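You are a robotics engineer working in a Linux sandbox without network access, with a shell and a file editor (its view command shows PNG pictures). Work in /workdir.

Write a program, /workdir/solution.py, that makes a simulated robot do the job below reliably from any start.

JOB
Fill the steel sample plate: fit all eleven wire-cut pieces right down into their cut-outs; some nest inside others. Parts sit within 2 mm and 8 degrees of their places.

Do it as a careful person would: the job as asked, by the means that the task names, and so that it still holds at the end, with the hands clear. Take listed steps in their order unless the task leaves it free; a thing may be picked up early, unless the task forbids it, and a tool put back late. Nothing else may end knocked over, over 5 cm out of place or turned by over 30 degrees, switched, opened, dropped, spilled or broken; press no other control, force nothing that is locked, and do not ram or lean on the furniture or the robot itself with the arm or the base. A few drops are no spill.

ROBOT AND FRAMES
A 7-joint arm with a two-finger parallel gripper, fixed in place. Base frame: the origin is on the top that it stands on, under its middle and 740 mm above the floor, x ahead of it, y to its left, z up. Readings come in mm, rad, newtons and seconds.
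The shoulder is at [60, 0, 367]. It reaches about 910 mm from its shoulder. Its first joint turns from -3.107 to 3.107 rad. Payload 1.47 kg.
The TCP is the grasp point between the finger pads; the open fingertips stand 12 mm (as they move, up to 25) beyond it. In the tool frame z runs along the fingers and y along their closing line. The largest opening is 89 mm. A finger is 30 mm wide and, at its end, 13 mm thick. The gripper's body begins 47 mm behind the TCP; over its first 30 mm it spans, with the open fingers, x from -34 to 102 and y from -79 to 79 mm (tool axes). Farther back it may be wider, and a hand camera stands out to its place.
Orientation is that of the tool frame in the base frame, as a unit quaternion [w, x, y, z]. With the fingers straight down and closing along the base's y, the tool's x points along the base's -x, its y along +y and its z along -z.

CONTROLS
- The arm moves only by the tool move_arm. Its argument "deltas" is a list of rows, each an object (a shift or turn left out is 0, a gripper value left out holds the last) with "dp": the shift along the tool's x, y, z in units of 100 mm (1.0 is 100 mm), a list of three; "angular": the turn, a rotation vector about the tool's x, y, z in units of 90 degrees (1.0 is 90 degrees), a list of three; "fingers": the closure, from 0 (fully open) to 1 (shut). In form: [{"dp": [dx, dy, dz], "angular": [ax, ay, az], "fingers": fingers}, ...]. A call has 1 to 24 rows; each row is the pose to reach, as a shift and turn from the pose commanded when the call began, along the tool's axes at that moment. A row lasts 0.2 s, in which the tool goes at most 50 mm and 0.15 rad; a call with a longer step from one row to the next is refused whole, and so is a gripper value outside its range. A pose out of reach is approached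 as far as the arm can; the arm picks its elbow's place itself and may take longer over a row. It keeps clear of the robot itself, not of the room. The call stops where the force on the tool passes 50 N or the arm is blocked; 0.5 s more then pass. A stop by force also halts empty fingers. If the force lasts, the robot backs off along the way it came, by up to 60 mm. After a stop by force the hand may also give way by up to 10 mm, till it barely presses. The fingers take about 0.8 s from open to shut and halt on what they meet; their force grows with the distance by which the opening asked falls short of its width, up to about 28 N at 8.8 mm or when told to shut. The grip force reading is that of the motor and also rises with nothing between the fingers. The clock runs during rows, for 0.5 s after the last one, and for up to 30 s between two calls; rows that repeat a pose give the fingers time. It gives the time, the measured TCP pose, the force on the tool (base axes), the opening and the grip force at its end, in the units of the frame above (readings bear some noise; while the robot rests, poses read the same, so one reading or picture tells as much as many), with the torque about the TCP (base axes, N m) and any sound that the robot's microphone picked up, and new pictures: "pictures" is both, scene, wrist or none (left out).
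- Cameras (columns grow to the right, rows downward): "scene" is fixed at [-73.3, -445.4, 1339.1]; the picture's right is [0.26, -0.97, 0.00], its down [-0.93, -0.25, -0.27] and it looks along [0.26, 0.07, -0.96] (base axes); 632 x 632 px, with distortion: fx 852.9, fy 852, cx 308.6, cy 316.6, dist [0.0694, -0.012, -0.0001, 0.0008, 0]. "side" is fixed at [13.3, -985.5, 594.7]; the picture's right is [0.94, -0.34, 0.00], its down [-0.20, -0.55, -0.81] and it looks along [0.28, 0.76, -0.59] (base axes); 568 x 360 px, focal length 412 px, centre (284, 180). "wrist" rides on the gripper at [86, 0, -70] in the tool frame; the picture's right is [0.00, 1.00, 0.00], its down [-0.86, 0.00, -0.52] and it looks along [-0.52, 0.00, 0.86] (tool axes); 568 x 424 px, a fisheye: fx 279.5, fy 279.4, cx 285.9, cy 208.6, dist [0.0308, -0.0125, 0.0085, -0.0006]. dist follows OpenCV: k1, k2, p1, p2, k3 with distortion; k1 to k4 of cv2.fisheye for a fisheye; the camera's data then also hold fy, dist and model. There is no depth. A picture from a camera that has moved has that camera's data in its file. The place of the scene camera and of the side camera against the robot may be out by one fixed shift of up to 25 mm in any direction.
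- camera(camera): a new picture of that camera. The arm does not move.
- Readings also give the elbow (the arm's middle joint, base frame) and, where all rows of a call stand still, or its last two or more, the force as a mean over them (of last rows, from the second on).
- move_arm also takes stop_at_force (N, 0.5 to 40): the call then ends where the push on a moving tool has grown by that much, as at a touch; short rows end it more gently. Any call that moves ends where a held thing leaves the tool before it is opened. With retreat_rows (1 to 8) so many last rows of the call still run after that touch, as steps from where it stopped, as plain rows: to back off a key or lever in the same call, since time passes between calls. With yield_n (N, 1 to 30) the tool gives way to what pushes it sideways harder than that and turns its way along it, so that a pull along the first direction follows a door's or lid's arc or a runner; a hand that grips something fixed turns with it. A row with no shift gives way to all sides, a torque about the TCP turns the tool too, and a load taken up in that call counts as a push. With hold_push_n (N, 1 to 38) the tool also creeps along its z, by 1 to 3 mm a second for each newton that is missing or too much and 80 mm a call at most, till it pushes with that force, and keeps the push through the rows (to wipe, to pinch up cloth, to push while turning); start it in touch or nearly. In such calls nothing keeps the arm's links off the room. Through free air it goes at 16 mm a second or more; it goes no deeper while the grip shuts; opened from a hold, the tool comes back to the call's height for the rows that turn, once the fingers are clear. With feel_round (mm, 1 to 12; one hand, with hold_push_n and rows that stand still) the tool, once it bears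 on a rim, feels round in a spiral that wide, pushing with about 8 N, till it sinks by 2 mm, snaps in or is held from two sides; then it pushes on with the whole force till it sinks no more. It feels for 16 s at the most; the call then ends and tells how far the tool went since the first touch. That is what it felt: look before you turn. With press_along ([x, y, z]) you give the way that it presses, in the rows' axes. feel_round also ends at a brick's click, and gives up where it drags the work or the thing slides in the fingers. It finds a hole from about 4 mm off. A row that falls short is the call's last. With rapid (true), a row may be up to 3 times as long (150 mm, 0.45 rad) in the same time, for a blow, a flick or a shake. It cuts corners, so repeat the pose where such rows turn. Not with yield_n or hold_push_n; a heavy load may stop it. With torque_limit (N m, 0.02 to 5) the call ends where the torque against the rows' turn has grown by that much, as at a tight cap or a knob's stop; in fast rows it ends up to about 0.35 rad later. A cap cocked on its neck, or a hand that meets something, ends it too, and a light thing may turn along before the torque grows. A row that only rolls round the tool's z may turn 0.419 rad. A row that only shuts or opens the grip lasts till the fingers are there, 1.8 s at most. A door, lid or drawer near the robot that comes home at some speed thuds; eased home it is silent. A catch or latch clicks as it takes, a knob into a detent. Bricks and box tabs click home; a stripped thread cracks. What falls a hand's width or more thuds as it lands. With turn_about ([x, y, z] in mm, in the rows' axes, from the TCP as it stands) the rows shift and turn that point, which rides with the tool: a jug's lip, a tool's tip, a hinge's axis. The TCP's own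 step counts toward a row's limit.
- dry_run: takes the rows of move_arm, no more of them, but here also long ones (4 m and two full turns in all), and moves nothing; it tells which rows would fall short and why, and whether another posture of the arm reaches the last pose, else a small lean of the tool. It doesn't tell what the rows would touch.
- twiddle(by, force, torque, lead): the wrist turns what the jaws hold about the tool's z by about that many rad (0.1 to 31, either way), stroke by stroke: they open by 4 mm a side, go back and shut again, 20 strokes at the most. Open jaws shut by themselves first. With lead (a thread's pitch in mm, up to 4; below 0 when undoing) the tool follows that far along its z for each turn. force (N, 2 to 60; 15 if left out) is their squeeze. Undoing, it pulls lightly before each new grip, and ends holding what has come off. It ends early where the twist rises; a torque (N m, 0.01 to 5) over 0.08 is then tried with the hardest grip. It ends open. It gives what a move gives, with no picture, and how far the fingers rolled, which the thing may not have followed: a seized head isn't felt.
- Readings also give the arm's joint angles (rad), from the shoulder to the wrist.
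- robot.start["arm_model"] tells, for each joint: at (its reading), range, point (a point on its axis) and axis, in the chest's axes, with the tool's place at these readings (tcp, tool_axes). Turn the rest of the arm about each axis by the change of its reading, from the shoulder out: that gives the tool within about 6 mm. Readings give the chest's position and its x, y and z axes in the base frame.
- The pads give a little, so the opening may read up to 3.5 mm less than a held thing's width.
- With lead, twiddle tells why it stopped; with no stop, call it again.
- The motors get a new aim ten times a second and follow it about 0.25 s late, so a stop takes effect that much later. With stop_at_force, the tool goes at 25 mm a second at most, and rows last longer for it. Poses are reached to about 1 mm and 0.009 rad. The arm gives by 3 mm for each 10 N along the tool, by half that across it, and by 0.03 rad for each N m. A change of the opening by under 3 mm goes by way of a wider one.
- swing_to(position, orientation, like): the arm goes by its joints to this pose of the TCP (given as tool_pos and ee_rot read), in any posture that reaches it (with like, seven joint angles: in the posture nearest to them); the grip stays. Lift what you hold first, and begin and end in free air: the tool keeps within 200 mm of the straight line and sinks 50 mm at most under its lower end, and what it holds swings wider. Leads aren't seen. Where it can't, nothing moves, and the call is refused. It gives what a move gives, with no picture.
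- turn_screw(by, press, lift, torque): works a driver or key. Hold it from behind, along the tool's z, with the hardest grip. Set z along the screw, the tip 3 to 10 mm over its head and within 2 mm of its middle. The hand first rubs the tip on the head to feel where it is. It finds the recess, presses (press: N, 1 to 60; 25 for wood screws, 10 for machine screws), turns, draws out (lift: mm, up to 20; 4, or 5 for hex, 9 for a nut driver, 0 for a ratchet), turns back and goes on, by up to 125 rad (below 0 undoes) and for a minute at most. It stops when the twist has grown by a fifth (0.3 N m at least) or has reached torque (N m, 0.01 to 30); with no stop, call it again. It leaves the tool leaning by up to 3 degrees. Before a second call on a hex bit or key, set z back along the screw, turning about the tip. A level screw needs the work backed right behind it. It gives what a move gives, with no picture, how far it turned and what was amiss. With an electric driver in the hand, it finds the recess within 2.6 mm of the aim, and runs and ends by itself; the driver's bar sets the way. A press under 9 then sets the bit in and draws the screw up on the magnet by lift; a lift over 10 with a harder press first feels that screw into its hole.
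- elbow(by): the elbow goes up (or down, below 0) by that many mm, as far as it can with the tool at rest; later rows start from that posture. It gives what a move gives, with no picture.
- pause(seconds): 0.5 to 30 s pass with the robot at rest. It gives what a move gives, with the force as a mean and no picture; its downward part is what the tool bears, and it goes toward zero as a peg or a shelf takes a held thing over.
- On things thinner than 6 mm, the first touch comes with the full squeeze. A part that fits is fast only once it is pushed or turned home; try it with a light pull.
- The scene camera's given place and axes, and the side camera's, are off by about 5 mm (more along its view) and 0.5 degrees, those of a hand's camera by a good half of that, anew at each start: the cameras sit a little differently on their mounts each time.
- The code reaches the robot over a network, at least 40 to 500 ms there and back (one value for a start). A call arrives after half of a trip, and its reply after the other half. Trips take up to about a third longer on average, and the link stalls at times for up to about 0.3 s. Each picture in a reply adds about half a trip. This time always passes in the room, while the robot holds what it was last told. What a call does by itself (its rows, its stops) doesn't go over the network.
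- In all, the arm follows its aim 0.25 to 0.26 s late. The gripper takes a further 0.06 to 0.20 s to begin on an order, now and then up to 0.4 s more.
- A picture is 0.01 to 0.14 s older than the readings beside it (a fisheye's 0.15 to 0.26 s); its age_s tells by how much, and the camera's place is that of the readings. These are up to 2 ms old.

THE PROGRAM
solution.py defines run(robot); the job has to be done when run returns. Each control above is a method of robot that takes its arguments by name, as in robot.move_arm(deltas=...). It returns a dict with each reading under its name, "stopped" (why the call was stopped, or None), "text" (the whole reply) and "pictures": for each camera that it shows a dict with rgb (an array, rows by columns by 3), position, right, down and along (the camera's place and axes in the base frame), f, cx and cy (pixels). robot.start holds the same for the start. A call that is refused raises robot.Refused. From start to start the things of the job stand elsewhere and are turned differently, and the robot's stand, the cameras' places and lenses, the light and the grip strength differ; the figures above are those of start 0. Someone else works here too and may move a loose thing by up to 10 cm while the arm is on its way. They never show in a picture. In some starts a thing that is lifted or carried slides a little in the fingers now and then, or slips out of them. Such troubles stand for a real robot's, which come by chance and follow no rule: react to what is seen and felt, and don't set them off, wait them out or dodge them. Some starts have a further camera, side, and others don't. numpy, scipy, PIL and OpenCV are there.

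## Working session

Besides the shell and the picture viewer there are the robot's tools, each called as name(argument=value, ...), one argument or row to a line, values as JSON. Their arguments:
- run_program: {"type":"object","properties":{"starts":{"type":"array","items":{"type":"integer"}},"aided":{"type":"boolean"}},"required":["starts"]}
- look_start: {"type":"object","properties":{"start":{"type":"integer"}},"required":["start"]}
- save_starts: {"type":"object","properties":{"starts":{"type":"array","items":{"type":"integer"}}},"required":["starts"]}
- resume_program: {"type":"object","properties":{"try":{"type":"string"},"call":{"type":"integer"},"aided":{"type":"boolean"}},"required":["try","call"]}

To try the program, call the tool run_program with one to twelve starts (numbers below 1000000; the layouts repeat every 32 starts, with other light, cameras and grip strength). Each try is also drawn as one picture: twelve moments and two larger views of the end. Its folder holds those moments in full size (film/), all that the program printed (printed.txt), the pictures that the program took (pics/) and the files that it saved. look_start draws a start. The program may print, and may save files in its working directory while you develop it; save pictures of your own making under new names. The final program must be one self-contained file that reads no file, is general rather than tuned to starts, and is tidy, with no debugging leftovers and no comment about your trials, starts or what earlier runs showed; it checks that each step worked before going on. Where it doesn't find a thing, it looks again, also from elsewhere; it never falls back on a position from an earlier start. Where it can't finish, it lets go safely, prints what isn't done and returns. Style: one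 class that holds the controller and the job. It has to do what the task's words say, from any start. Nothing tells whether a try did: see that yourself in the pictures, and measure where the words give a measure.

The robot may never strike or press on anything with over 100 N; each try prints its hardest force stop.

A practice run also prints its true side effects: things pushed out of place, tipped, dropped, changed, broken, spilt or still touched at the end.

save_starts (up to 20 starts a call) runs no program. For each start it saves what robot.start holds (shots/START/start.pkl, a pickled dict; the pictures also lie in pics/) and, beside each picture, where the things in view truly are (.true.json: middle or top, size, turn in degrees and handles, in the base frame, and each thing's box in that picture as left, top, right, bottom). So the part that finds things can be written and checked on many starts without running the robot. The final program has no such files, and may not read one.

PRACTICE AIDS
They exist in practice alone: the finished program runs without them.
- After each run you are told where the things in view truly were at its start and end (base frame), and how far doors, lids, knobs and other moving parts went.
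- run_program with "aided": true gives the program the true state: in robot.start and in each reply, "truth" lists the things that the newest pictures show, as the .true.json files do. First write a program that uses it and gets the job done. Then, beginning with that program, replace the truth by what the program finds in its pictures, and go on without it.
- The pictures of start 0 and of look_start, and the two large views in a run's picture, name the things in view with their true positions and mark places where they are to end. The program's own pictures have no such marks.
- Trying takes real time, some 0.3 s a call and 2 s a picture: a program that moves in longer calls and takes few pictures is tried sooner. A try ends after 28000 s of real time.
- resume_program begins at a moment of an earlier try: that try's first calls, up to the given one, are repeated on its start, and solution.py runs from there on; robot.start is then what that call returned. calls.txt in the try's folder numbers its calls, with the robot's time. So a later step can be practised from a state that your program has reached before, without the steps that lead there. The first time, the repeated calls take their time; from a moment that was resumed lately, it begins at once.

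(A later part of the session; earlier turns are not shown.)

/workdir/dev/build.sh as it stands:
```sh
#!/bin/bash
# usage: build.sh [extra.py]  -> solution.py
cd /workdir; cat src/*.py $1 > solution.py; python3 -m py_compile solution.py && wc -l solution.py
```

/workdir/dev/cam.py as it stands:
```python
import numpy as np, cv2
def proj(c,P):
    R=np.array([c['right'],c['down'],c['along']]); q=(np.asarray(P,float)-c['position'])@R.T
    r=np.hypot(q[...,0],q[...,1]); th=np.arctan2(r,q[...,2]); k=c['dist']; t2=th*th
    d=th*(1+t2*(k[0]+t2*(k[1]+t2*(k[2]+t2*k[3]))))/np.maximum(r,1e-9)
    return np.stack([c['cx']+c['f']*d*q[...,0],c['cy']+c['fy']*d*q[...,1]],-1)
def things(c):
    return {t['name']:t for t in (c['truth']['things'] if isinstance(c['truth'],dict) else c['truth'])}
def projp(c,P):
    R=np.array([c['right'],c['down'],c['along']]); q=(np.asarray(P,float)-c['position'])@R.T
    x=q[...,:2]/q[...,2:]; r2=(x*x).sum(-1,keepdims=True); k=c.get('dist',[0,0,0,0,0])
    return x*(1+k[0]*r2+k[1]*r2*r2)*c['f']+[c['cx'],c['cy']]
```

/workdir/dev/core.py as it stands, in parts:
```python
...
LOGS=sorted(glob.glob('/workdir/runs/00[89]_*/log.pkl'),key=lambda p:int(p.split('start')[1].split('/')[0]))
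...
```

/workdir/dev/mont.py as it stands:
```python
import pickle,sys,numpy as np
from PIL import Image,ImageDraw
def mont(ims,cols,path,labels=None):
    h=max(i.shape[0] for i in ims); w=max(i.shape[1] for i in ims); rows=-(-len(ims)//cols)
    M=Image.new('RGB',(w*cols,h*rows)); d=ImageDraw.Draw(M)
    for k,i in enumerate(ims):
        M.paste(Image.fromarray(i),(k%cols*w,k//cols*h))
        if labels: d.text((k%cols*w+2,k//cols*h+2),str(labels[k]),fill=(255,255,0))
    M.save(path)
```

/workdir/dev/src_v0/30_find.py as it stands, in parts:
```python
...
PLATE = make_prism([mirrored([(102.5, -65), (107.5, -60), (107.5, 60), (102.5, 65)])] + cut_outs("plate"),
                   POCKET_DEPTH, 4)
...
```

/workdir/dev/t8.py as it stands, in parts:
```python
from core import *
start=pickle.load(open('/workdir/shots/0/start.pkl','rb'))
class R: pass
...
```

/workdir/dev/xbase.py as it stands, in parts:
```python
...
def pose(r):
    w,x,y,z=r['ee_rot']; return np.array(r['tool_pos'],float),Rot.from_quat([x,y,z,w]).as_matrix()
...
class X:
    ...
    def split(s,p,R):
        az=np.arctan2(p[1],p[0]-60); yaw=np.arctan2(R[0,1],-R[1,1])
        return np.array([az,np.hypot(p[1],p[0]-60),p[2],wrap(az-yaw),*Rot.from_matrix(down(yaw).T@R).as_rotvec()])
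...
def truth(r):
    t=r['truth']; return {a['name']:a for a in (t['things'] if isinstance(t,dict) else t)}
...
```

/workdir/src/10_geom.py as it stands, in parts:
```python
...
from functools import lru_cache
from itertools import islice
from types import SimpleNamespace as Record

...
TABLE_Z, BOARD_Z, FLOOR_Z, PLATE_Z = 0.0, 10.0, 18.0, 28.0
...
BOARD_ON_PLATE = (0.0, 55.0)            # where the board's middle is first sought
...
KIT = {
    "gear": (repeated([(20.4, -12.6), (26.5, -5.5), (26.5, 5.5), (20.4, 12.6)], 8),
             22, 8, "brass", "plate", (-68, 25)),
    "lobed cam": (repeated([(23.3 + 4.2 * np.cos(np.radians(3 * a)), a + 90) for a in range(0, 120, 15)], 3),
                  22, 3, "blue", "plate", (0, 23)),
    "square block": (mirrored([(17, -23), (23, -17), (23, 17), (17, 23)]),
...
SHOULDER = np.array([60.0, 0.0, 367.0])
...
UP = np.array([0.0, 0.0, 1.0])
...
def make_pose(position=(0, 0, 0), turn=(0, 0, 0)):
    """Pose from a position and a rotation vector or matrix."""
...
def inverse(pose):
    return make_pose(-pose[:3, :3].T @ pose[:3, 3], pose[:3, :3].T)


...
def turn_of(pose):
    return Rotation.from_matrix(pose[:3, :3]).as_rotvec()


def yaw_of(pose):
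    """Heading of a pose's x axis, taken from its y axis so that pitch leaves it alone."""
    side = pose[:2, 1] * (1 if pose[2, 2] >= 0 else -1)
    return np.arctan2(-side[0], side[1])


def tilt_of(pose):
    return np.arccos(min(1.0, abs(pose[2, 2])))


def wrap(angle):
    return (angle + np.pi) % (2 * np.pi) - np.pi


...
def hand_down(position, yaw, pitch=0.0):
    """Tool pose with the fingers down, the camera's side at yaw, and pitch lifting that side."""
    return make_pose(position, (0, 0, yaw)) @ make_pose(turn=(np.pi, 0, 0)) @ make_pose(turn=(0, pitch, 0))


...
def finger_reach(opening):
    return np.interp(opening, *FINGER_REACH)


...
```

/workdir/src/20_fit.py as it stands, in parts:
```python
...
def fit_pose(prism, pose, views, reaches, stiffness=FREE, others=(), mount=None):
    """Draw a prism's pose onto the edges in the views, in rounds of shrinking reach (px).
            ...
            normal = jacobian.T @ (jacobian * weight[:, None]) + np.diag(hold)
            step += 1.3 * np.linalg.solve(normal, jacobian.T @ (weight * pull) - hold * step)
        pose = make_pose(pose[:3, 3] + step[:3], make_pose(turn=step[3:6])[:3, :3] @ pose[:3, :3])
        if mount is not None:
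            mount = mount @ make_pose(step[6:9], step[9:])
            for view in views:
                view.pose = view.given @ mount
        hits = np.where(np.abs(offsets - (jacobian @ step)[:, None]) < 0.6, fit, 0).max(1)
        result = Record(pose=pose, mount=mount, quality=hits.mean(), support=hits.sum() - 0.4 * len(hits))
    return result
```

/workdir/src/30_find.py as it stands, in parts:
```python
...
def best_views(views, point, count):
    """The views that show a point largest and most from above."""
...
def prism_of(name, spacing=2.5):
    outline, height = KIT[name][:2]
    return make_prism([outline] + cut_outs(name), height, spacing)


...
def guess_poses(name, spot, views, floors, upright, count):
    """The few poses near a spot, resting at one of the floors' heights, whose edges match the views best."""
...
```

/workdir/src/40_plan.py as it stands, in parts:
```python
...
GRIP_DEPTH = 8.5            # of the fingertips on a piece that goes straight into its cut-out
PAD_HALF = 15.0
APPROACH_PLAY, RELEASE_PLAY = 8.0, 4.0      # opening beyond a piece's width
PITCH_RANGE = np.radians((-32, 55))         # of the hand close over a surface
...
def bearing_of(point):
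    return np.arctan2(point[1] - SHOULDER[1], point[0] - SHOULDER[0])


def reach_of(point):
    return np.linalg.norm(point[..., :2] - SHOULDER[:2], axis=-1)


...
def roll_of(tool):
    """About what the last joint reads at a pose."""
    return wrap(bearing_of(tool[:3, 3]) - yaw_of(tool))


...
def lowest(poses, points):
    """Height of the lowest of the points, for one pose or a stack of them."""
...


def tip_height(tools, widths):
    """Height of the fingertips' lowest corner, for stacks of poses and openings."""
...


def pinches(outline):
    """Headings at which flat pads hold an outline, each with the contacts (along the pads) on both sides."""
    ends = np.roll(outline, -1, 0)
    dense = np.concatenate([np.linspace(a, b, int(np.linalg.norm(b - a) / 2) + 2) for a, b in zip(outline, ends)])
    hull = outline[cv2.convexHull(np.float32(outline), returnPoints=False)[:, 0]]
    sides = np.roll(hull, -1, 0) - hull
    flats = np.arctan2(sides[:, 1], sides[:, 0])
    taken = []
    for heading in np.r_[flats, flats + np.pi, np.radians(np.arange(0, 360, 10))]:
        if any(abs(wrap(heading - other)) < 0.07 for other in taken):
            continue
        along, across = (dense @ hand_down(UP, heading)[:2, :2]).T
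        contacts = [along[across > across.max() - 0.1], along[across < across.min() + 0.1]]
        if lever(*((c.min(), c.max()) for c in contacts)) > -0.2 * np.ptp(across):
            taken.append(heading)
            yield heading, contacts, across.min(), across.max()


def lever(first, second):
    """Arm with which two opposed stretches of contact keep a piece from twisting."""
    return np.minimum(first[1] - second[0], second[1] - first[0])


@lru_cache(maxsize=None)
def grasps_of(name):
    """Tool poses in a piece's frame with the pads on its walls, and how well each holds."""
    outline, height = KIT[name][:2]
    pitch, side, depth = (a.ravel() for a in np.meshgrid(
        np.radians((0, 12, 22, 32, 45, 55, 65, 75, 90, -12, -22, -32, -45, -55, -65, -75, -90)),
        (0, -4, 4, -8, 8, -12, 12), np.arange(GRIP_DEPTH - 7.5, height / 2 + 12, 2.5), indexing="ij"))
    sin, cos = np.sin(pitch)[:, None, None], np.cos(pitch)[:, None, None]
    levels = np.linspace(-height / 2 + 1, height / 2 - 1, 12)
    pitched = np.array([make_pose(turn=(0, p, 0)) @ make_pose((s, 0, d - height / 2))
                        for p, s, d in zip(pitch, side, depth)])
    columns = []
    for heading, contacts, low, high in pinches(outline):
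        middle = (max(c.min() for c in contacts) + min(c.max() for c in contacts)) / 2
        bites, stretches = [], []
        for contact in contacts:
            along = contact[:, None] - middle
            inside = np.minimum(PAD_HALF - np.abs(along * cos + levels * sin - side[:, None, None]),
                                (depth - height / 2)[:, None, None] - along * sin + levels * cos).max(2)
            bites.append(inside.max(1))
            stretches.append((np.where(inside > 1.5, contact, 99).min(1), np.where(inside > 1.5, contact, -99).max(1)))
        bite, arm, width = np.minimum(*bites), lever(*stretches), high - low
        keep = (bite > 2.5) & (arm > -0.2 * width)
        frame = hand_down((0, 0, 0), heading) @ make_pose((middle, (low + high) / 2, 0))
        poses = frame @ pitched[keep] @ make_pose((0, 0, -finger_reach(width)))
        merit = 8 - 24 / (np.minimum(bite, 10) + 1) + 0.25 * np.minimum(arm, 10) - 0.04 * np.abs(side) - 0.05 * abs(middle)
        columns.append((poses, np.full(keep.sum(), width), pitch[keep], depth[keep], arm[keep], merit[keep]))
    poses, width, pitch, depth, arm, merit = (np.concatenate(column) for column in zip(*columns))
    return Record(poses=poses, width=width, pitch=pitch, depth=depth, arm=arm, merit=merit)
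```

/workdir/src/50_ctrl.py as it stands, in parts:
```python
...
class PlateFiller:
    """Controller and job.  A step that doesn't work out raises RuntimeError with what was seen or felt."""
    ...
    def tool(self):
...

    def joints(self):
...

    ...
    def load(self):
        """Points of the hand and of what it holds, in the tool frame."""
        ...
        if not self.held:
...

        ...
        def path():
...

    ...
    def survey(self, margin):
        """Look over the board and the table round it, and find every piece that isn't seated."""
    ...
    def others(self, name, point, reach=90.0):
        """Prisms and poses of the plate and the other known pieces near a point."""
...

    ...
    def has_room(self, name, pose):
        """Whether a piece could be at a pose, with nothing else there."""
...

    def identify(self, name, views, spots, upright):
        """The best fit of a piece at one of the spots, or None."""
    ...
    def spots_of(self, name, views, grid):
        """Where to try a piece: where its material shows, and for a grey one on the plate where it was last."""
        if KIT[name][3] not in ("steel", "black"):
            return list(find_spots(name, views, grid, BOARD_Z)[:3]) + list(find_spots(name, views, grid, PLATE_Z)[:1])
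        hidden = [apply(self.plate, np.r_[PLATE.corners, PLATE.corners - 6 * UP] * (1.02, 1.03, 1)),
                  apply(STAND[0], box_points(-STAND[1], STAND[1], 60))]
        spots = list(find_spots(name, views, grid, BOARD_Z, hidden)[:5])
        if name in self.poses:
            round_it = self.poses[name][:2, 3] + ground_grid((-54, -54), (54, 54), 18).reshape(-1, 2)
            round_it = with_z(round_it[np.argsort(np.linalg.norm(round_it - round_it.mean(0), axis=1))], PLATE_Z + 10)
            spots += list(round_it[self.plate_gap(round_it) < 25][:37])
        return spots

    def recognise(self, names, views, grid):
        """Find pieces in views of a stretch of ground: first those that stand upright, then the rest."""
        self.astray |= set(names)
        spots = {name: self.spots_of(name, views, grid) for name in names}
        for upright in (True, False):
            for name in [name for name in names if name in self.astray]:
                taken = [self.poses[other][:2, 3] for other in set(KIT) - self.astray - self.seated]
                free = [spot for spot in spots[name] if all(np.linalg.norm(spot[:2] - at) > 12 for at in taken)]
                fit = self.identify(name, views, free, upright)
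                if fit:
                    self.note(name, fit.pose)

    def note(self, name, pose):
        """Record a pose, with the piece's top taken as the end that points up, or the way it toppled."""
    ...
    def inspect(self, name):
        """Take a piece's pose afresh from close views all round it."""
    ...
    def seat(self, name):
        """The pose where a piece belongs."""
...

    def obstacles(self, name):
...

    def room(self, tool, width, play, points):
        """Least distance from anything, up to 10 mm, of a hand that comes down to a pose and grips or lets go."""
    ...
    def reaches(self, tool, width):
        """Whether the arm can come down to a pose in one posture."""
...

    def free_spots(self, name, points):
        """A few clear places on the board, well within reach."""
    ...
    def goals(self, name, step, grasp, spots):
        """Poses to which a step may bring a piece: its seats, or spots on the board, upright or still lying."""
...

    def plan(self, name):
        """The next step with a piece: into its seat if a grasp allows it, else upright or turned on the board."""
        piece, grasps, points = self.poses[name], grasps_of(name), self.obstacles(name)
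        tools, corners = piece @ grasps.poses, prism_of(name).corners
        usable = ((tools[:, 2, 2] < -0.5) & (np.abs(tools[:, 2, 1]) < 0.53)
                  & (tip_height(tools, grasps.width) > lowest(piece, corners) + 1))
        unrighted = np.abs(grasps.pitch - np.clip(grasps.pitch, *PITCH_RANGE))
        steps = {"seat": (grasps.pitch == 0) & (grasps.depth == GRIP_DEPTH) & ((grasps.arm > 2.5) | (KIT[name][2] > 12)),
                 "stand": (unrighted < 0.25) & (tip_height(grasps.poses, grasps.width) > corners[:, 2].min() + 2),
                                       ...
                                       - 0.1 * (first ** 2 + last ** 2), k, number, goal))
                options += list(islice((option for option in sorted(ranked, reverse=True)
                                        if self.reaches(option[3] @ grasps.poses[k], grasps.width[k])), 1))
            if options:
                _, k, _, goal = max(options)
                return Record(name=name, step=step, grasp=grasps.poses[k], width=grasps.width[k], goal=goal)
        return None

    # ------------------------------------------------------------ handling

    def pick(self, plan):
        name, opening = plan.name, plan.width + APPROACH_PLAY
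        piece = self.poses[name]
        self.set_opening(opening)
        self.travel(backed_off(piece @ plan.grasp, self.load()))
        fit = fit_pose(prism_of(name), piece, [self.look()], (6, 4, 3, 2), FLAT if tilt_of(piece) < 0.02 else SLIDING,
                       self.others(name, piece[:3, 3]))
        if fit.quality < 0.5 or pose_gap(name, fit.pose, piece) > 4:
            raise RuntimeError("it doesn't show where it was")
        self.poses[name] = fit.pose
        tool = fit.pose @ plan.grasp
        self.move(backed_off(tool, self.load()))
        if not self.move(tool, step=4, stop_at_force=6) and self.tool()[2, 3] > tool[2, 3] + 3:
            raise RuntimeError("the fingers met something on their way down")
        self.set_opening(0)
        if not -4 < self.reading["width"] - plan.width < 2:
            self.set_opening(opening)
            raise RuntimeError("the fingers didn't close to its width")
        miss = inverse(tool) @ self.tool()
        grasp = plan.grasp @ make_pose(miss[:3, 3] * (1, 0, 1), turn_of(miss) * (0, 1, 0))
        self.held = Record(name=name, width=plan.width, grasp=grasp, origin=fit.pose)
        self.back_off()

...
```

View /workdir/pics/a0.png

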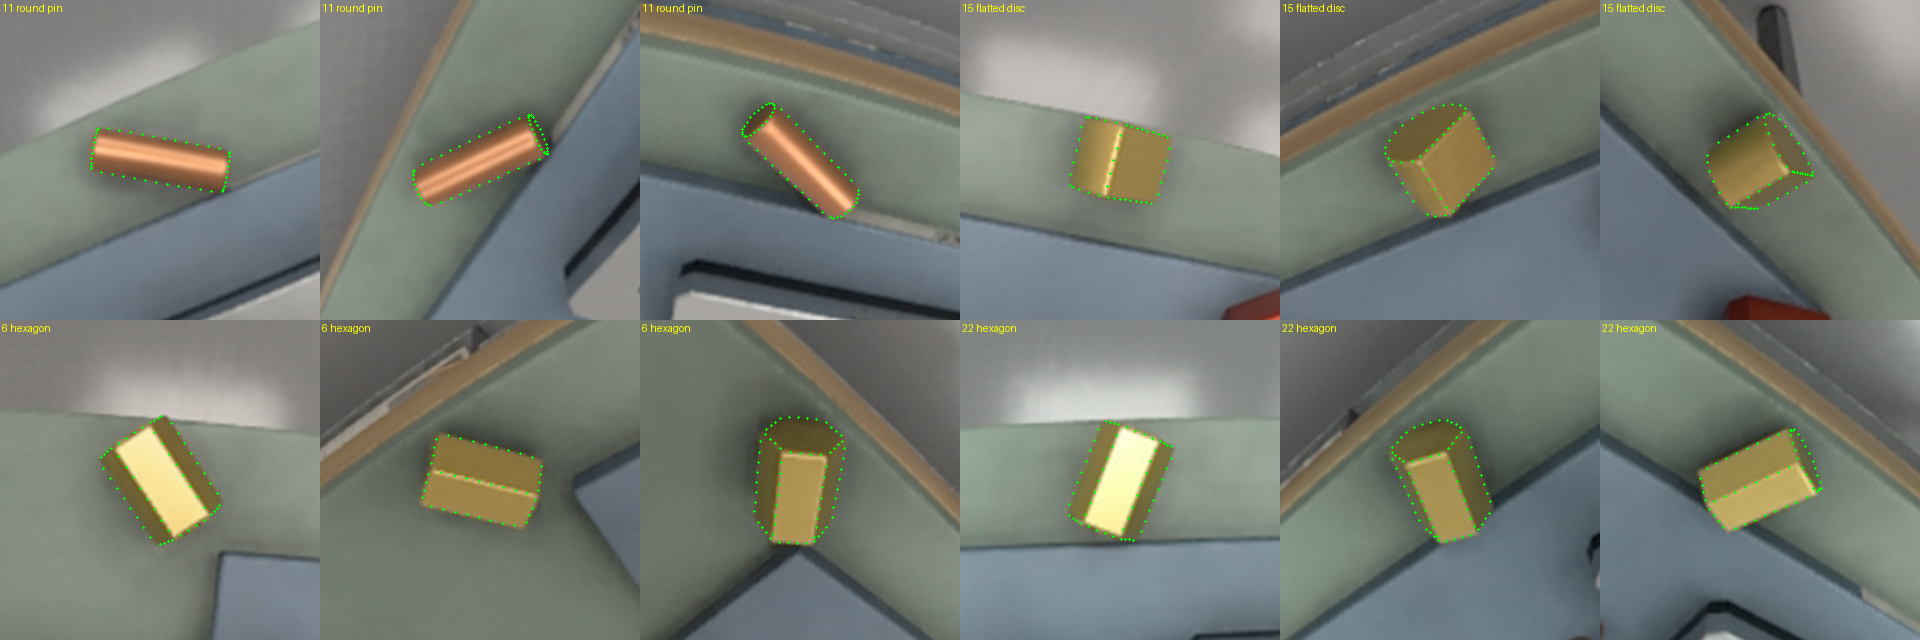

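```bash
cd /workdir; python3 - <<'E'
def sub(f,a,b):
    s=open(f).read(); assert s.count(a)==1,(f,a,s.count(a)); open(f,'w').write(s.replace(a,b))
s=open('src/40_plan.py').read()
i=s.index('def pinches(outline):')
s=s[:i]+'''def lever(first, second):
    """Arm with which two opposed stretches of contact keep a piece from twisting."""
    return np.minimum(first[1] - second[0], second[1] - first[0])


def pinches(outline, height):
    """Ways for flat pads to hold a piece: a frame with y across the pads, the width, and each pad's contacts (x, z)."""
    ends = np.roll(outline, -1, 0)
    dense = np.concatenate([np.linspace(a, b, int(np.linalg.norm(b - a) / 2) + 2) for a, b in zip(outline, ends)])
    hull = outline[cv2.convexHull(np.float32(outline), returnPoints=False)[:, 0]]
    sides = np.roll(hull, -1, 0) - hull
    flats = np.arctan2(sides[:, 1], sides[:, 0])
    levels = np.linspace(1 - height / 2, height / 2 - 1, 12)
    taken = []
    for heading in np.r_[flats, flats + np.pi, np.radians(np.arange(0, 360, 10))]:
        along, across = (dense @ hand_down(UP, heading)[:2, :2]).T
        contacts = [along[across > across.max() - 0.1], along[across < across.min() + 0.1]]
        if (all(abs(wrap(heading - other)) > 0.07 for other in taken)
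                and lever(*((c.min(), c.max()) for c in contacts)) > -0.2 * np.ptp(across)):
            taken.append(heading)
            middle = (max(c.min() for c in contacts) + min(c.max() for c in contacts)) / 2
            frame = hand_down((0, 0, 0), heading) @ make_pose((middle, (across.min() + across.max()) / 2, 0))
            yield frame, np.ptp(across), [np.reshape(np.meshgrid(c - middle, levels), (2, -1)) for c in contacts]
    for heading in (0, np.pi):
        for roll in (np.pi / 2, -np.pi / 2):
            frame = make_pose(turn=(0, 0, heading)) @ make_pose(turn=(roll, 0, 0))
            yield frame, height, [(0.9 * dense @ frame[:2, [0, 2]]).T] * 2


@lru_cache(maxsize=None)
def grasps_of(name):
    """Tool poses in a piece's frame, and how well each holds it."""
    outline, height = KIT[name][:2]
    pitch, side, depth = (a.reshape(-1, 1) for a in np.meshgrid(
        np.radians((0, 12, 22, 32, 45, 55, 65, 75, 90, -12, -22, -32, -45, -55, -65, -75, -90)),
        np.arange(-24, 25, 4), np.arange(GRIP_DEPTH - 7.5, height / 2 + 12, 2.5)))
    pitched = np.array([make_pose(turn=(0, p, 0)) @ make_pose((s, 0, d - height / 2))
                        for p, s, d in np.c_[pitch, side, depth]])
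    columns = []
    for frame, width, contacts in pinches(outline, height):
        bites, stretches = [], []
        for x, z in contacts:
            within = np.minimum(PAD_HALF - np.abs(x * np.cos(pitch) - z * np.sin(pitch) - side),
                                depth - height / 2 - x * np.sin(pitch) - z * np.cos(pitch))
            bites.append(within.max(1))
            stretches.append((np.where(within > 1.5, x, 99).min(1), np.where(within > 1.5, x, -99).max(1)))
        bite, arm = np.minimum(*bites), lever(*stretches)
        keep = (bite > 2.5) & (arm > -0.2 * width)
        merit = (8 - 24 / (np.clip(bite, 0, 10) + 1) + 0.25 * np.minimum(arm, 10)
                 - 0.04 * np.abs(side[:, 0]) - 0.05 * abs(frame[:3, 0] @ frame[:3, 3]))
        # Pads on the walls, square to them and shallow, put a piece in; a round one can't twist to any harm.
        on_walls = abs(frame[2, 1]) < 0.5
        direct = (pitch == 0)[:, 0] & (depth == GRIP_DEPTH)[:, 0] & ((arm > 2.5) | (KIT[name][2] > 12)) & on_walls
        columns.append((frame @ pitched[keep] @ make_pose((0, 0, -finger_reach(width))), np.full(keep.sum(), width),
                        pitch[keep, 0] if on_walls else np.full(keep.sum(), np.pi), direct[keep], merit[keep]))
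    poses, width, pitch, direct, merit = (np.concatenate(column) for column in zip(*columns))
    return Record(poses=poses, width=width, pitch=pitch, direct=direct, merit=merit)


'''
open('src/40_plan.py','w').write(s)
s=open('src/50_ctrl.py').read()
i=s.index('    def plan(self, name):'); j=s.index('    # ------------------------------------------------------------ handling')
s=s[:i]+'''    def grips(self, name, allowed, merit, points):
        """For each attitude in which the arm can come to a piece, its best grasp with room: score, index, play."""
        grasps, attitudes = grasps_of(name), {}
        tools = self.poses[name] @ grasps.poses
        for k in np.flatnonzero(allowed)[np.argsort(-merit[allowed])]:
            attitudes.setdefault(tuple(np.round(tools[k, :3, :2].ravel(), 2)), []).append(k)
        for members in attitudes.values():
            if not self.reaches(tools[members[0]], grasps.width[members[0]]):
                continue
            best = (-np.inf,)
            for play, k in product(APPROACH_PLAYS, members):
                if merit[k] + 0.3 * play + 2 > best[0] + 0.5:
                    gap = self.room(tools[k], grasps.width[k], play, points)
                    if gap > 1.2:
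                        best = max(best, (merit[k] + 0.3 * play + 0.5 * min(gap, 4), k, play))
            if best[0] > -np.inf:
                yield best

    def plan(self, name):
        """The next step with a piece: into its seat if a grasp allows it, else upright or turned on the board."""
        piece, grasps, points = self.poses[name], grasps_of(name), self.obstacles(name)
        tools, corners = piece @ grasps.poses, prism_of(name).corners
        usable = ((tools[:, 2, 2] < -0.5) & (np.abs(tools[:, 2, 1]) < 0.53)
                  & (tip_height(tools, grasps.width) > lowest(piece, corners) + 1))
        unrighted = np.abs(grasps.pitch - np.clip(grasps.pitch, *PITCH_RANGE))
        merit = grasps.merit + 3 * tools[:, 2, 2] ** 2 - 0.1 * roll_of(tools) ** 2
        spots = self.free_spots(name, points)
        for step, allowed, cost in (
                ("seat", grasps.direct, 0),
                ("stand", (unrighted < 0.25) & (tip_height(grasps.poses, grasps.width) > corners[:, 2].min() + 2),
                 8 * unrighted),
                ("turn", tilt_of(piece) > 0.7, 0)):
            options = []
            for score, k, play in self.grips(name, usable & allowed, merit - cost, points):
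                grasp, width, ranked = grasps.poses[k], grasps.width[k], []
                for number, goal in enumerate(self.goals(name, step, grasp, spots)):
                    gap, roll = self.room(goal @ grasp, width, RELEASE_PLAY, points), roll_of(goal @ grasp)
                    if gap > 1:
                        merit_there = 0.5 * min(gap, 5) - 0.5 * abs(roll - roll_of(tools[k])) - 0.1 * roll ** 2
                        ranked.append(Record(name=name, step=step, grasp=grasp, width=width, play=play, goal=goal,
                                             score=score + merit_there - 0.02 * number))
                ranked.sort(key=lambda option: -option.score)
                options += islice((option for option in ranked if self.reaches(option.goal @ grasp, width)), 1)
                if len(options) == 8:
                    break
            if options:
                return max(options, key=lambda option: option.score)
        return None

'''+s[j:]
open('src/50_ctrl.py','w').write(s)
sub('src/50_ctrl.py','plan.width + APPROACH_PLAY','plan.width + plan.play')
sub('src/50_ctrl.py','BOARD_Z)[:3])','BOARD_Z)[:5])')
sub('src/40_plan.py','APPROACH_PLAY, RELEASE_PLAY = 8.0, 4.0 ','APPROACH_PLAYS, RELEASE_PLAY = (8, 4), 4')
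sub('src/10_geom.py','import islice\n','import islice, product\n')
sub('src/10_geom.py','''    side = pose[:2, 1] * (1 if pose[2, 2] >= 0 else -1)
    return np.arctan2(-side[0], side[1])''','''    sign = np.where(pose[..., 2, 2] >= 0, 1, -1)
    return np.arctan2(-sign * pose[..., 0, 1], sign * pose[..., 1, 1])''')
sub('src/40_plan.py','np.arctan2(point[1] - SHOULDER[1], point[0] - SHOULDER[0])','np.arctan2(point[..., 1] - SHOULDER[1], point[..., 0] - SHOULDER[0])')
sub('src/40_plan.py','wrap(bearing_of(tool[:3, 3]) - yaw_of(tool))','wrap(bearing_of(tool[..., :3, 3]) - yaw_of(tool))')
E
cd dev; cat > t7.py <<'E'
from core import *
import os
start=pickle.load(open('/workdir/shots/0/start.pkl','rb'))
class R: pass
R.start=start
for f in LOGS[int(sys.argv[1])::2]:
    D=load(f); c=PlateFiller(R); c.plate=D.plate; c.board=c.plate @ make_pose((*BOARD_ON_PLATE, BOARD_Z / 2 - c.plate[2, 3]))
    cache=f.replace('log.pkl','world.pkl')
    if os.path.exists(cache): c.board,c.fixtures,c.poses,c.astray=pickle.load(open(cache,'rb'))
    else:
        V=D.cal[:1]+D.survey; it=iter([[v] for v in V]+[[]]*5); c.look_at=lambda *a:next(it); c.survey(80)
        for n in KIT:
            vs=[v for v in D.views if v.tag==n]
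            if vs and n in c.poses: c.look_round=lambda *a:vs; c.inspect(n)
        pickle.dump((c.board,c.fixtures,c.poses,c.astray),open(cache,'wb'))
    print(f.split('/')[-2],'astray',c.astray)
    for n in KIT:
        if n in c.astray: continue
        T=D.truth[n]; grasps_of(n)
        t=time.time(); p=c.plan(n); t=time.time()-t
        if p is None: print('   ',n,'NO PLAN',T['tilt'],'%.1fs'%t); continue
        a=c.poses[n]@p.grasp; b=p.goal@p.grasp
        if p.step!='seat' or t>2 or p.play<8:
            print('    %-14s tilt %d/%d %s w%.1f p%d sc%.1f pick tilt %.0f roll %.1f -> tilt %.0f roll %.1f goal tilt %.0f r%.0f  %.1fs'%(n,T['tilt'],np.degrees(tilt_of(c.poses[n])),p.step,p.width,p.play,p.score,np.degrees(tilt_of(a)),roll_of(a),np.degrees(tilt_of(b)),roll_of(b),np.degrees(tilt_of(p.goal)),reach_of(b[:3,3]),t))
E
export OMP_NUM_THREADS=1 OPENBLAS_NUM_THREADS=1; (timeout 550 python3 t7.py 0 > /tmp/a0.txt 2>&1 & timeout 550 python3 t7.py 1 > /tmp/a1.txt 2>&1; wait); cat /tmp/a0.txt /tmp/a1.txt
```

```text
009_start4 astray set()
    lobed cam      tilt 16/16 stand w47.7 p8 sc17.4 pick tilt 11 roll -0.9 -> tilt 22 roll -0.8 goal tilt 0 r319  3.8s
    tee piece      tilt 0/0 stand w30.0 p8 sc17.4 pick tilt 12 roll 0.3 -> tilt 12 roll 0.0 goal tilt 0 r422  4.2s
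    fir tree root  tilt 0/0 stand w32.0 p8 sc17.9 pick tilt 12 roll -0.3 -> tilt 12 roll 0.0 goal tilt 0 r315  3.1s
    octagon sleeve tilt 90/89 stand w26.8 p8 sc15.2 pick tilt 35 roll -0.3 -> tilt 55 roll -1.6 goal tilt 0 r468  1.9s
008_start7 astray set()
    octagon sleeve tilt 0/0 stand w26.8 p8 sc17.4 pick tilt 31 roll -0.0 -> tilt 32 roll 0.0 goal tilt 0 r327  14.4s
009_start11 astray set()
    lobed cam      tilt 15/14 stand w47.7 p8 sc16.6 pick tilt 20 roll -0.1 -> tilt 32 roll -0.0 goal tilt 0 r398  4.2s
    cross          tilt 0/0 stand w25.5 p8 sc17.2 pick tilt 22 roll 0.5 -> tilt 22 roll 0.0 goal tilt 0 r324  11.8s
    round pin      tilt 90/89 stand w13.9 p8 sc9.6 pick tilt 35 roll -1.3 -> tilt 55 roll -1.7 goal tilt 0 r401  1.6s
Traceback (most recent call last):
  File "/workdir/dev/t7.py", line 14, in <module>
    if vs and n in c.poses: c.look_round=lambda *a:vs; c.inspect(n)
                                                       ~~~~~~~~~^^^
  File "/workdir/src/50_ctrl.py", line 297, in inspect
    raise RuntimeError("it doesn't show where it was")
RuntimeError: it doesn't show where it was
008_start6 astray set()
    gear           tilt 0/0 stand w50.7 p8 sc17.9 pick tilt 12 roll -0.2 -> tilt 12 roll 0.0 goal tilt 0 r343  4.6s
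    hexagon        tilt 90/89 stand w24.0 p8 sc11.4 pick tilt 35 roll -0.6 -> tilt 55 roll 0.0 goal tilt 0 r455  1.4s
009_start10 astray set()
    tee piece      tilt 0/1 stand w29.0 p8 sc17.4 pick tilt 23 roll -1.1 -> tilt 22 roll -0.8 goal tilt 0 r334  6.3s
    fir tree root  tilt 90/89 turn w22.0 p8 sc16.9 pick tilt 6 roll -1.2 -> tilt 6 roll 0.8 goal tilt 90 r483  2.4s
    cross          tilt 0/0 stand w25.5 p8 sc17.9 pick tilt 12 roll -0.7 -> tilt 12 roll -0.8 goal tilt 0 r332  3.2s
009_start13 astray set()
    gear           tilt 0/0 stand w50.7 p8 sc17.9 pick tilt 13 roll -0.1 -> tilt 12 roll 0.0 goal tilt 0 r316  6.9s
    flatted disc   tilt 90/89 turn w22.0 p8 sc16.0 pick tilt 6 roll 0.6 -> tilt 6 roll -0.8 goal tilt 90 r376  3.0s
009_start16 astray set()
    gear           tilt 0/0 stand w50.7 p8 sc17.8 pick tilt 22 roll 0.1 -> tilt 22 roll 0.0 goal tilt 0 r361  11.1s
    flatted disc   tilt 90/89 turn w22.0 p8 sc16.2 pick tilt 2 roll -0.8 -> tilt 2 roll 0.8 goal tilt 89 r415  1.7s
009_start21 astray set()
    star           tilt 0/0 stand w32.4 p8 sc16.1 pick tilt 22 roll 1.2 -> tilt 22 roll 0.8 goal tilt 0 r325  8.6s
    flatted disc   tilt 90/89 stand w27.9 p8 sc10.5 pick tilt 26 roll -0.7 -> tilt 55 roll -0.8 goal tilt 10 r528  1.0s
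009_start24 astray set()
    flatted disc   tilt 90/89 stand w27.9 p8 sc8.8 pick tilt 57 roll -1.4 -> tilt 32 roll -1.5 goal tilt 0 r371  0.3s
Traceback (most recent call last):
  File "/workdir/dev/t7.py", line 14, in <module>
    if vs and n in c.poses: c.look_round=lambda *a:vs; c.inspect(n)
                                                       ~~~~~~~~~^^^
  File "/workdir/src/50_ctrl.py", line 297, in inspect
    raise RuntimeError("it doesn't show where it was")
RuntimeError: it doesn't show where it was
```

```bash
cd /workdir/dev; export OMP_NUM_THREADS=1 OPENBLAS_NUM_THREADS=1; cat > t8.py <<'E'
from core import *
start=pickle.load(open('/workdir/shots/0/start.pkl','rb'))
class R: pass
R.start=start
ims=[];lab=[]
for s in (15,28):
    f=[f for f in LOGS if f'start{s}/' in f][0]
    D=load(f); c=PlateFiller(R); c.plate=D.plate; c.board=c.plate @ make_pose((*BOARD_ON_PLATE, BOARD_Z / 2 - c.plate[2, 3]))
    V=D.cal[:1]+D.survey; it=iter([[v] for v in V]+[[]]*5); c.look_at=lambda *a:next(it); c.survey(80)
    for n in KIT:
        vs=[v for v in D.views if v.tag==n]
        if not vs: continue
        P=c.poses[n]; spot=P[:3,3]; near=best_views(vs,spot,4); print(s,n,spot,D.truth[n]['centre'],D.truth[n]['tilt'],len(near))
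        for g in guess_poses(n,spot,near[:3],(0,10),False,6):
            r=fit_pose(prism_of(n),g,near,(5,3,2),FREE,c.others(n,spot)); print('   %.2f %.0f'%(r.quality,r.support),r.pose[:3,3],np.degrees(tilt_of(r.pose)),c.has_room(n,r.pose))
        r=fit_pose(prism_of(n),P,near,(5,3,2),FREE,c.others(n,spot)); print(' prior  %.2f %.0f'%(r.quality,r.support),r.pose[:3,3],np.degrees(tilt_of(r.pose)),c.has_room(n,r.pose))
E
python3 t8.py
```

```text
15 lobed cam [189.81 -27.48  21.  ] [192.0, -29.0, 21.0] 0 3
   0.81 145 [190.12 -27.32  21.34] 0.21684478114213415 True
   0.81 145 [190.12 -27.32  21.34] 0.23036018058625704 True
   0.81 144 [190.12 -27.32  21.34] 0.24834452187270734 True
   0.81 144 [190.12 -27.32  21.34] 0.23216180553036936 True
   0.81 144 [190.11 -27.33  21.33] 0.2217801737345592 True
   0.81 146 [190.12 -27.34  21.34] 0.20504718075652797 True
 prior  0.81 145 [190.12 -27.32  21.34] 0.21892381157203414 True
15 flatted disc [259.3  540.02  21.  ] [458.0, 82.0, 12.0] 90 0
   0.00 -inf [250.3  531.02  13.83] 12.857142857142854 False
   0.00 -inf [250.3  531.02  13.83] 12.857142857142826 False
   0.00 -inf [250.3  531.02  13.83] 12.857142857142883 False
   0.00 -inf [250.3  531.02  14.68] 25.714285714285726 False
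   0.00 -inf [250.3  531.02  15.98] 25.714285714285726 False
   0.00 -inf [250.3  531.02  15.98] 25.714285714285698 False
 prior  0.00 -inf [259.3  540.02  21.  ] 8.537736462515939e-07 True
15 cross [389.45 607.7   13.62] [388.0, 608.0, 13.0] 90 3
   0.70 68 [389.53 607.49  12.54] 89.19850181833012 True
   0.47 16 [389.49 605.86  14.85] 75.63414830220587 True
   0.33 -17 [384.56 611.32  17.14] 80.3613746066695 True
   0.25 -35 [395.84 604.35  20.74] 58.66070224207012 True
   0.32 -18 [390.86 608.49  15.15] 83.44991852720162 True
   0.31 -21 [392.88 609.11  16.2 ] 74.31453336665818 True
 prior  0.70 68 [389.53 607.49  12.54] 89.19912283934416 True
28 flatted disc [213.78 171.86  21.  ] [454.0, -303.0, 11.0] 90 1
   0.98 7 [202.37 162.1   17.64] 87.76117689713871 False
   0.98 3 [206.85 161.76  11.13] 49.04515061599493 False
   0.98 1 [211.31 163.27  15.4 ] 16.83844593043007 False
   0.90 4 [204.49 163.53  17.24] 61.04738511577217 False
   0.97 2 [205.32 163.11  10.35] 77.51274146617091 False
   0.97 2 [204.83 162.91  17.27] 36.88372463982015 False
 prior  0.00 -inf [213.78 171.86  21.  ] 1.4787793334710982e-06 True
```

```bash
cd /workdir; python3 - <<'E'
def sub(f,a,b):
    s=open(f).read(); assert s.count(a)==1,(f,a,s.count(a)); open(f,'w').write(s.replace(a,b))
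sub('src/20_fit.py','result = Record(pose=pose, mount=mount, quality=hits.mean(), support=hits.sum() - 0.4 * len(hits))',
 'result = Record(pose=pose, mount=mount, quality=hits.sum() / max(len(hits), 40),\n                        support=hits.sum() - 0.4 * len(hits))')
sub('src/50_ctrl.py','''            for name in [name for name in names if name in self.astray]:
                taken = [self.poses[other][:2, 3] for other in set(KIT) - self.astray - self.seated]
                free = [spot for spot in spots[name] if all(np.linalg.norm(spot[:2] - at) > 12 for at in taken)]
                fit = self.identify(name, views, free, upright)
                if fit:
                    self.note(name, fit.pose)
''','''            waiting = [name for name in names if name in self.astray]
            while waiting:
                taken = [self.poses[other][:2, 3] for other in set(KIT) - self.astray - self.seated]
                fits = {name: self.identify(name, views, [
                    spot for spot in spots[name] if all(np.linalg.norm(spot[:2] - at) > 12 for at in taken)], upright)
                    for name in waiting}
                waiting = sorted((name for name in waiting if fits[name]), key=lambda name: -fits[name].quality)
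                # Where two are fitted to the same thing, the worse fit is sought again.
                for name in waiting:
                    if self.has_room(name, fits[name].pose):
                        self.note(name, fits[name].pose)
                waiting = [name for name in waiting if name in self.astray]
''')
E
cd dev; cat > t8.py <<'E'
from core import *
start=pickle.load(open('/workdir/shots/0/start.pkl','rb'))
class R: pass
R.start=start
ims=[];lab=[]
for s in (15,28):
    f=[f for f in LOGS if f'start{s}/' in f][0]
    D=load(f); c=PlateFiller(R); c.plate=D.plate; c.board=c.plate @ make_pose((*BOARD_ON_PLATE, BOARD_Z / 2 - c.plate[2, 3]))
    idf=c.identify
    def idn(n,v,s,u):
        r=idf(n,v,s,u)
        if r and KIT[n][3]=='brass': print('  ',n,u,r.pose[:3,3],'%.2f %.0f'%(r.quality,r.support),D.truth[n]['centre'])
        return r
    c.identify=idn
    V=D.cal[:1]+D.survey; it=iter([[v] for v in V]+[[]]*5); c.look_at=lambda *a:next(it); c.survey(80); print(c.astray)
E
export OMP_NUM_THREADS=1 OPENBLAS_NUM_THREADS=1; python3 t8.py
```

```text
   gear True [259.47 540.59  21.  ] 0.68 194 [258.0, 541.0, 21.0]
   hexagon True [333.19 509.5   26.  ] 0.79 93 [332.0, 510.0, 26.0]
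   flatted disc False [458.42  79.27  14.51] 0.84 70 [458.0, 82.0, 12.0]
set()
   gear True [213.56 172.2   21.  ] 0.73 170 [213.0, 171.0, 21.0]
   hexagon True [305.62 260.01  26.  ] 0.73 81 [305.0, 259.0, 26.0]
   flatted disc False [ 454.46 -302.43    6.75] 0.79 49 [454.0, -303.0, 11.0]
set()
```

```bash
cd /workdir; cat > dev/trace.py <<'E'


import pickle,time,traceback,builtins
np.set_printoptions(precision=2,suppress=True,linewidth=250)
_run=run
def run(robot):
    out=open('trace.txt','w'); truth={}; S=Record(calls=0,t=0,pics=0,c=None); saved=[]; t0=time.time()
    def log(*a): builtins.print('%d %.0f'%(S.calls,S.t),*a,file=out,flush=True)
    def pr(*a): log('!!',*a); builtins.print('[%d]'%S.calls,*a)
    globals()['print']=pr
    class R:
        start=robot.start; Refused=robot.Refused
        def __getattr__(s,n):
            f=getattr(robot,n)
            def g(**k):
                S.calls+=1; r=f(**k); S.t=r.get('t',S.t)
                if 'truth' in r and n=='camera': truth.update({x['name']:x for x in r['truth']})
                if n=='camera': S.pics+=1
                if n in('move_arm','swing_to') and (r['stopped'] or 'stop_at_force' in k or 'feel_round' in k):
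                    log('   ',n,{a:b for a,b in k.items() if a not in('deltas','position','orientation','like')},len(k.get('deltas',())),'z',r['tool_pos'][2],'F',r['wrist_force'],'w',r['width'],str(r['stopped'])[:150])
                return r
            return g
    def tr(n):
        t=truth.get(n); return '' if t is None else 'truth %s yaw %s tilt %s'%(t['centre'],t['yaw'],t['tilt'])
    def ps(P): return '%s yaw %.0f tilt %.1f'%(P[:3,3],np.degrees(yaw_of(P)),np.degrees(np.arccos(np.clip(P[2,2],-1,1))))
    def pack(v): d=dict(vars(v)); d['rgb']=cv2.imencode('.png',d['rgb'].astype(np.uint8))[1]; d['maps']={}; d['valid']=cv2.imencode('.png',d['valid'])[1]; return d
    def keep(tag,c,name,views,**k): saved.append(dict(tag=tag,call=S.calls,name=name,views=[pack(v) for v in views],poses=dict(c.poses),astray=set(c.astray),seated=set(c.seated),plate=c.plate,board=c.board,fixtures=c.fixtures,truth=dict(truth),**k))
    def hook(m,before=None,after=None):
        f=getattr(PlateFiller,m)
        def g(c,*a,**k):
            b=before(c,*a,**k) if before else None
            r=f(c,*a,**k)
            if after: after(c,r,b,*a,**k)
            return r
        setattr(PlateFiller,m,g)
    hook('calibrate',after=lambda c,r,b:log('plate',ps(c.plate),c.mount[:3,3],turn_of(c.mount)*1e3))
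    hook('recognise',lambda c,n,v,g:keep('recognise',c,n,v,grid=g[::len(g)-1,::g.shape[1]-1]),lambda c,r,b,n,v,g:log('recognise',n if len(n)<3 else len(n),'astray',c.astray))
    hook('note',after=lambda c,r,b,n,p:log('  note',n,ps(c.poses[n]),tr(n)))
    hook('seek',lambda c,n:log('seek',n))
    hook('plan',lambda c,n:keep('plan',c,n,[]),lambda c,p,b,n:log('PLAN',n,p and '%s w%.1f play %d pick tilt %.0f roll %.1f -> tilt %.0f roll %.1f goal %s'%(p.step,p.width,p.play,np.degrees(tilt_of(c.poses[n]@p.grasp)),roll_of(c.poses[n]@p.grasp),np.degrees(tilt_of(p.goal@p.grasp)),roll_of(p.goal@p.grasp),ps(p.goal))))
    hook('pick',after=lambda c,r,b,p:log('  picked w',c.reading['width'],'F',c.reading['grasp_force'],ps(c.held.origin)))
    def sb(c,v): keep('sense',c,c.held.name,[v],grasp=c.held.grasp); return inverse(c.held.grasp)
    hook('sense_grasp',sb,lambda c,r,b,v:log('  sensed',inverse(c.held.grasp)[:3,3]-b[:3,3],np.degrees(turn_of(inverse(c.held.grasp)@inverse(b))),'q%.2f'%S.q[0],'q%.2f'%max(S.q[1:]),'|',ps(v.hand@inverse(c.held.grasp)),tr(c.held.name),'j',c.joints()))
    hook('let_go',lambda c:log('  let go',ps(c.poses[c.held.name]),'F',c.reading['wrist_force']))
    hook('is_seated',lambda c,n,v:keep('seated',c,n,v) if len(v)==1 or n=='gear' else 0,lambda c,r,b,n,v:log('  seated',n,r,'q%.2f'%S.fit.quality,S.fit.pose[:3,3]-c.seat(n)[:3,3],tr(n)))
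    hook('swing',lambda c,p,j:c.held and log('  swing with load'))
    fp=fit_pose; S.q=[]
    def fit2(prism,pose,views,*a,**k):
        r=fp(prism,pose,views,*a,**k); S.fit=r; S.q=(S.q+[r.quality])[-3:]
        if prism is PLATE and len(views)==1: log('  plate shift',r.pose[:2,3]-pose[:2,3],'q%.2f'%r.quality)
        return r
    globals()['fit_pose']=fit2
    try: _run(R())
    except Exception: pr(traceback.format_exc()[-600:])
    finally:
        log('END real %.0f'%(time.time()-t0),'pics',S.pics); pickle.dump(saved,open('saved.pkl','wb'))
E
dev/build.sh dev/trace.py
```

```text
1326 solution.py
```

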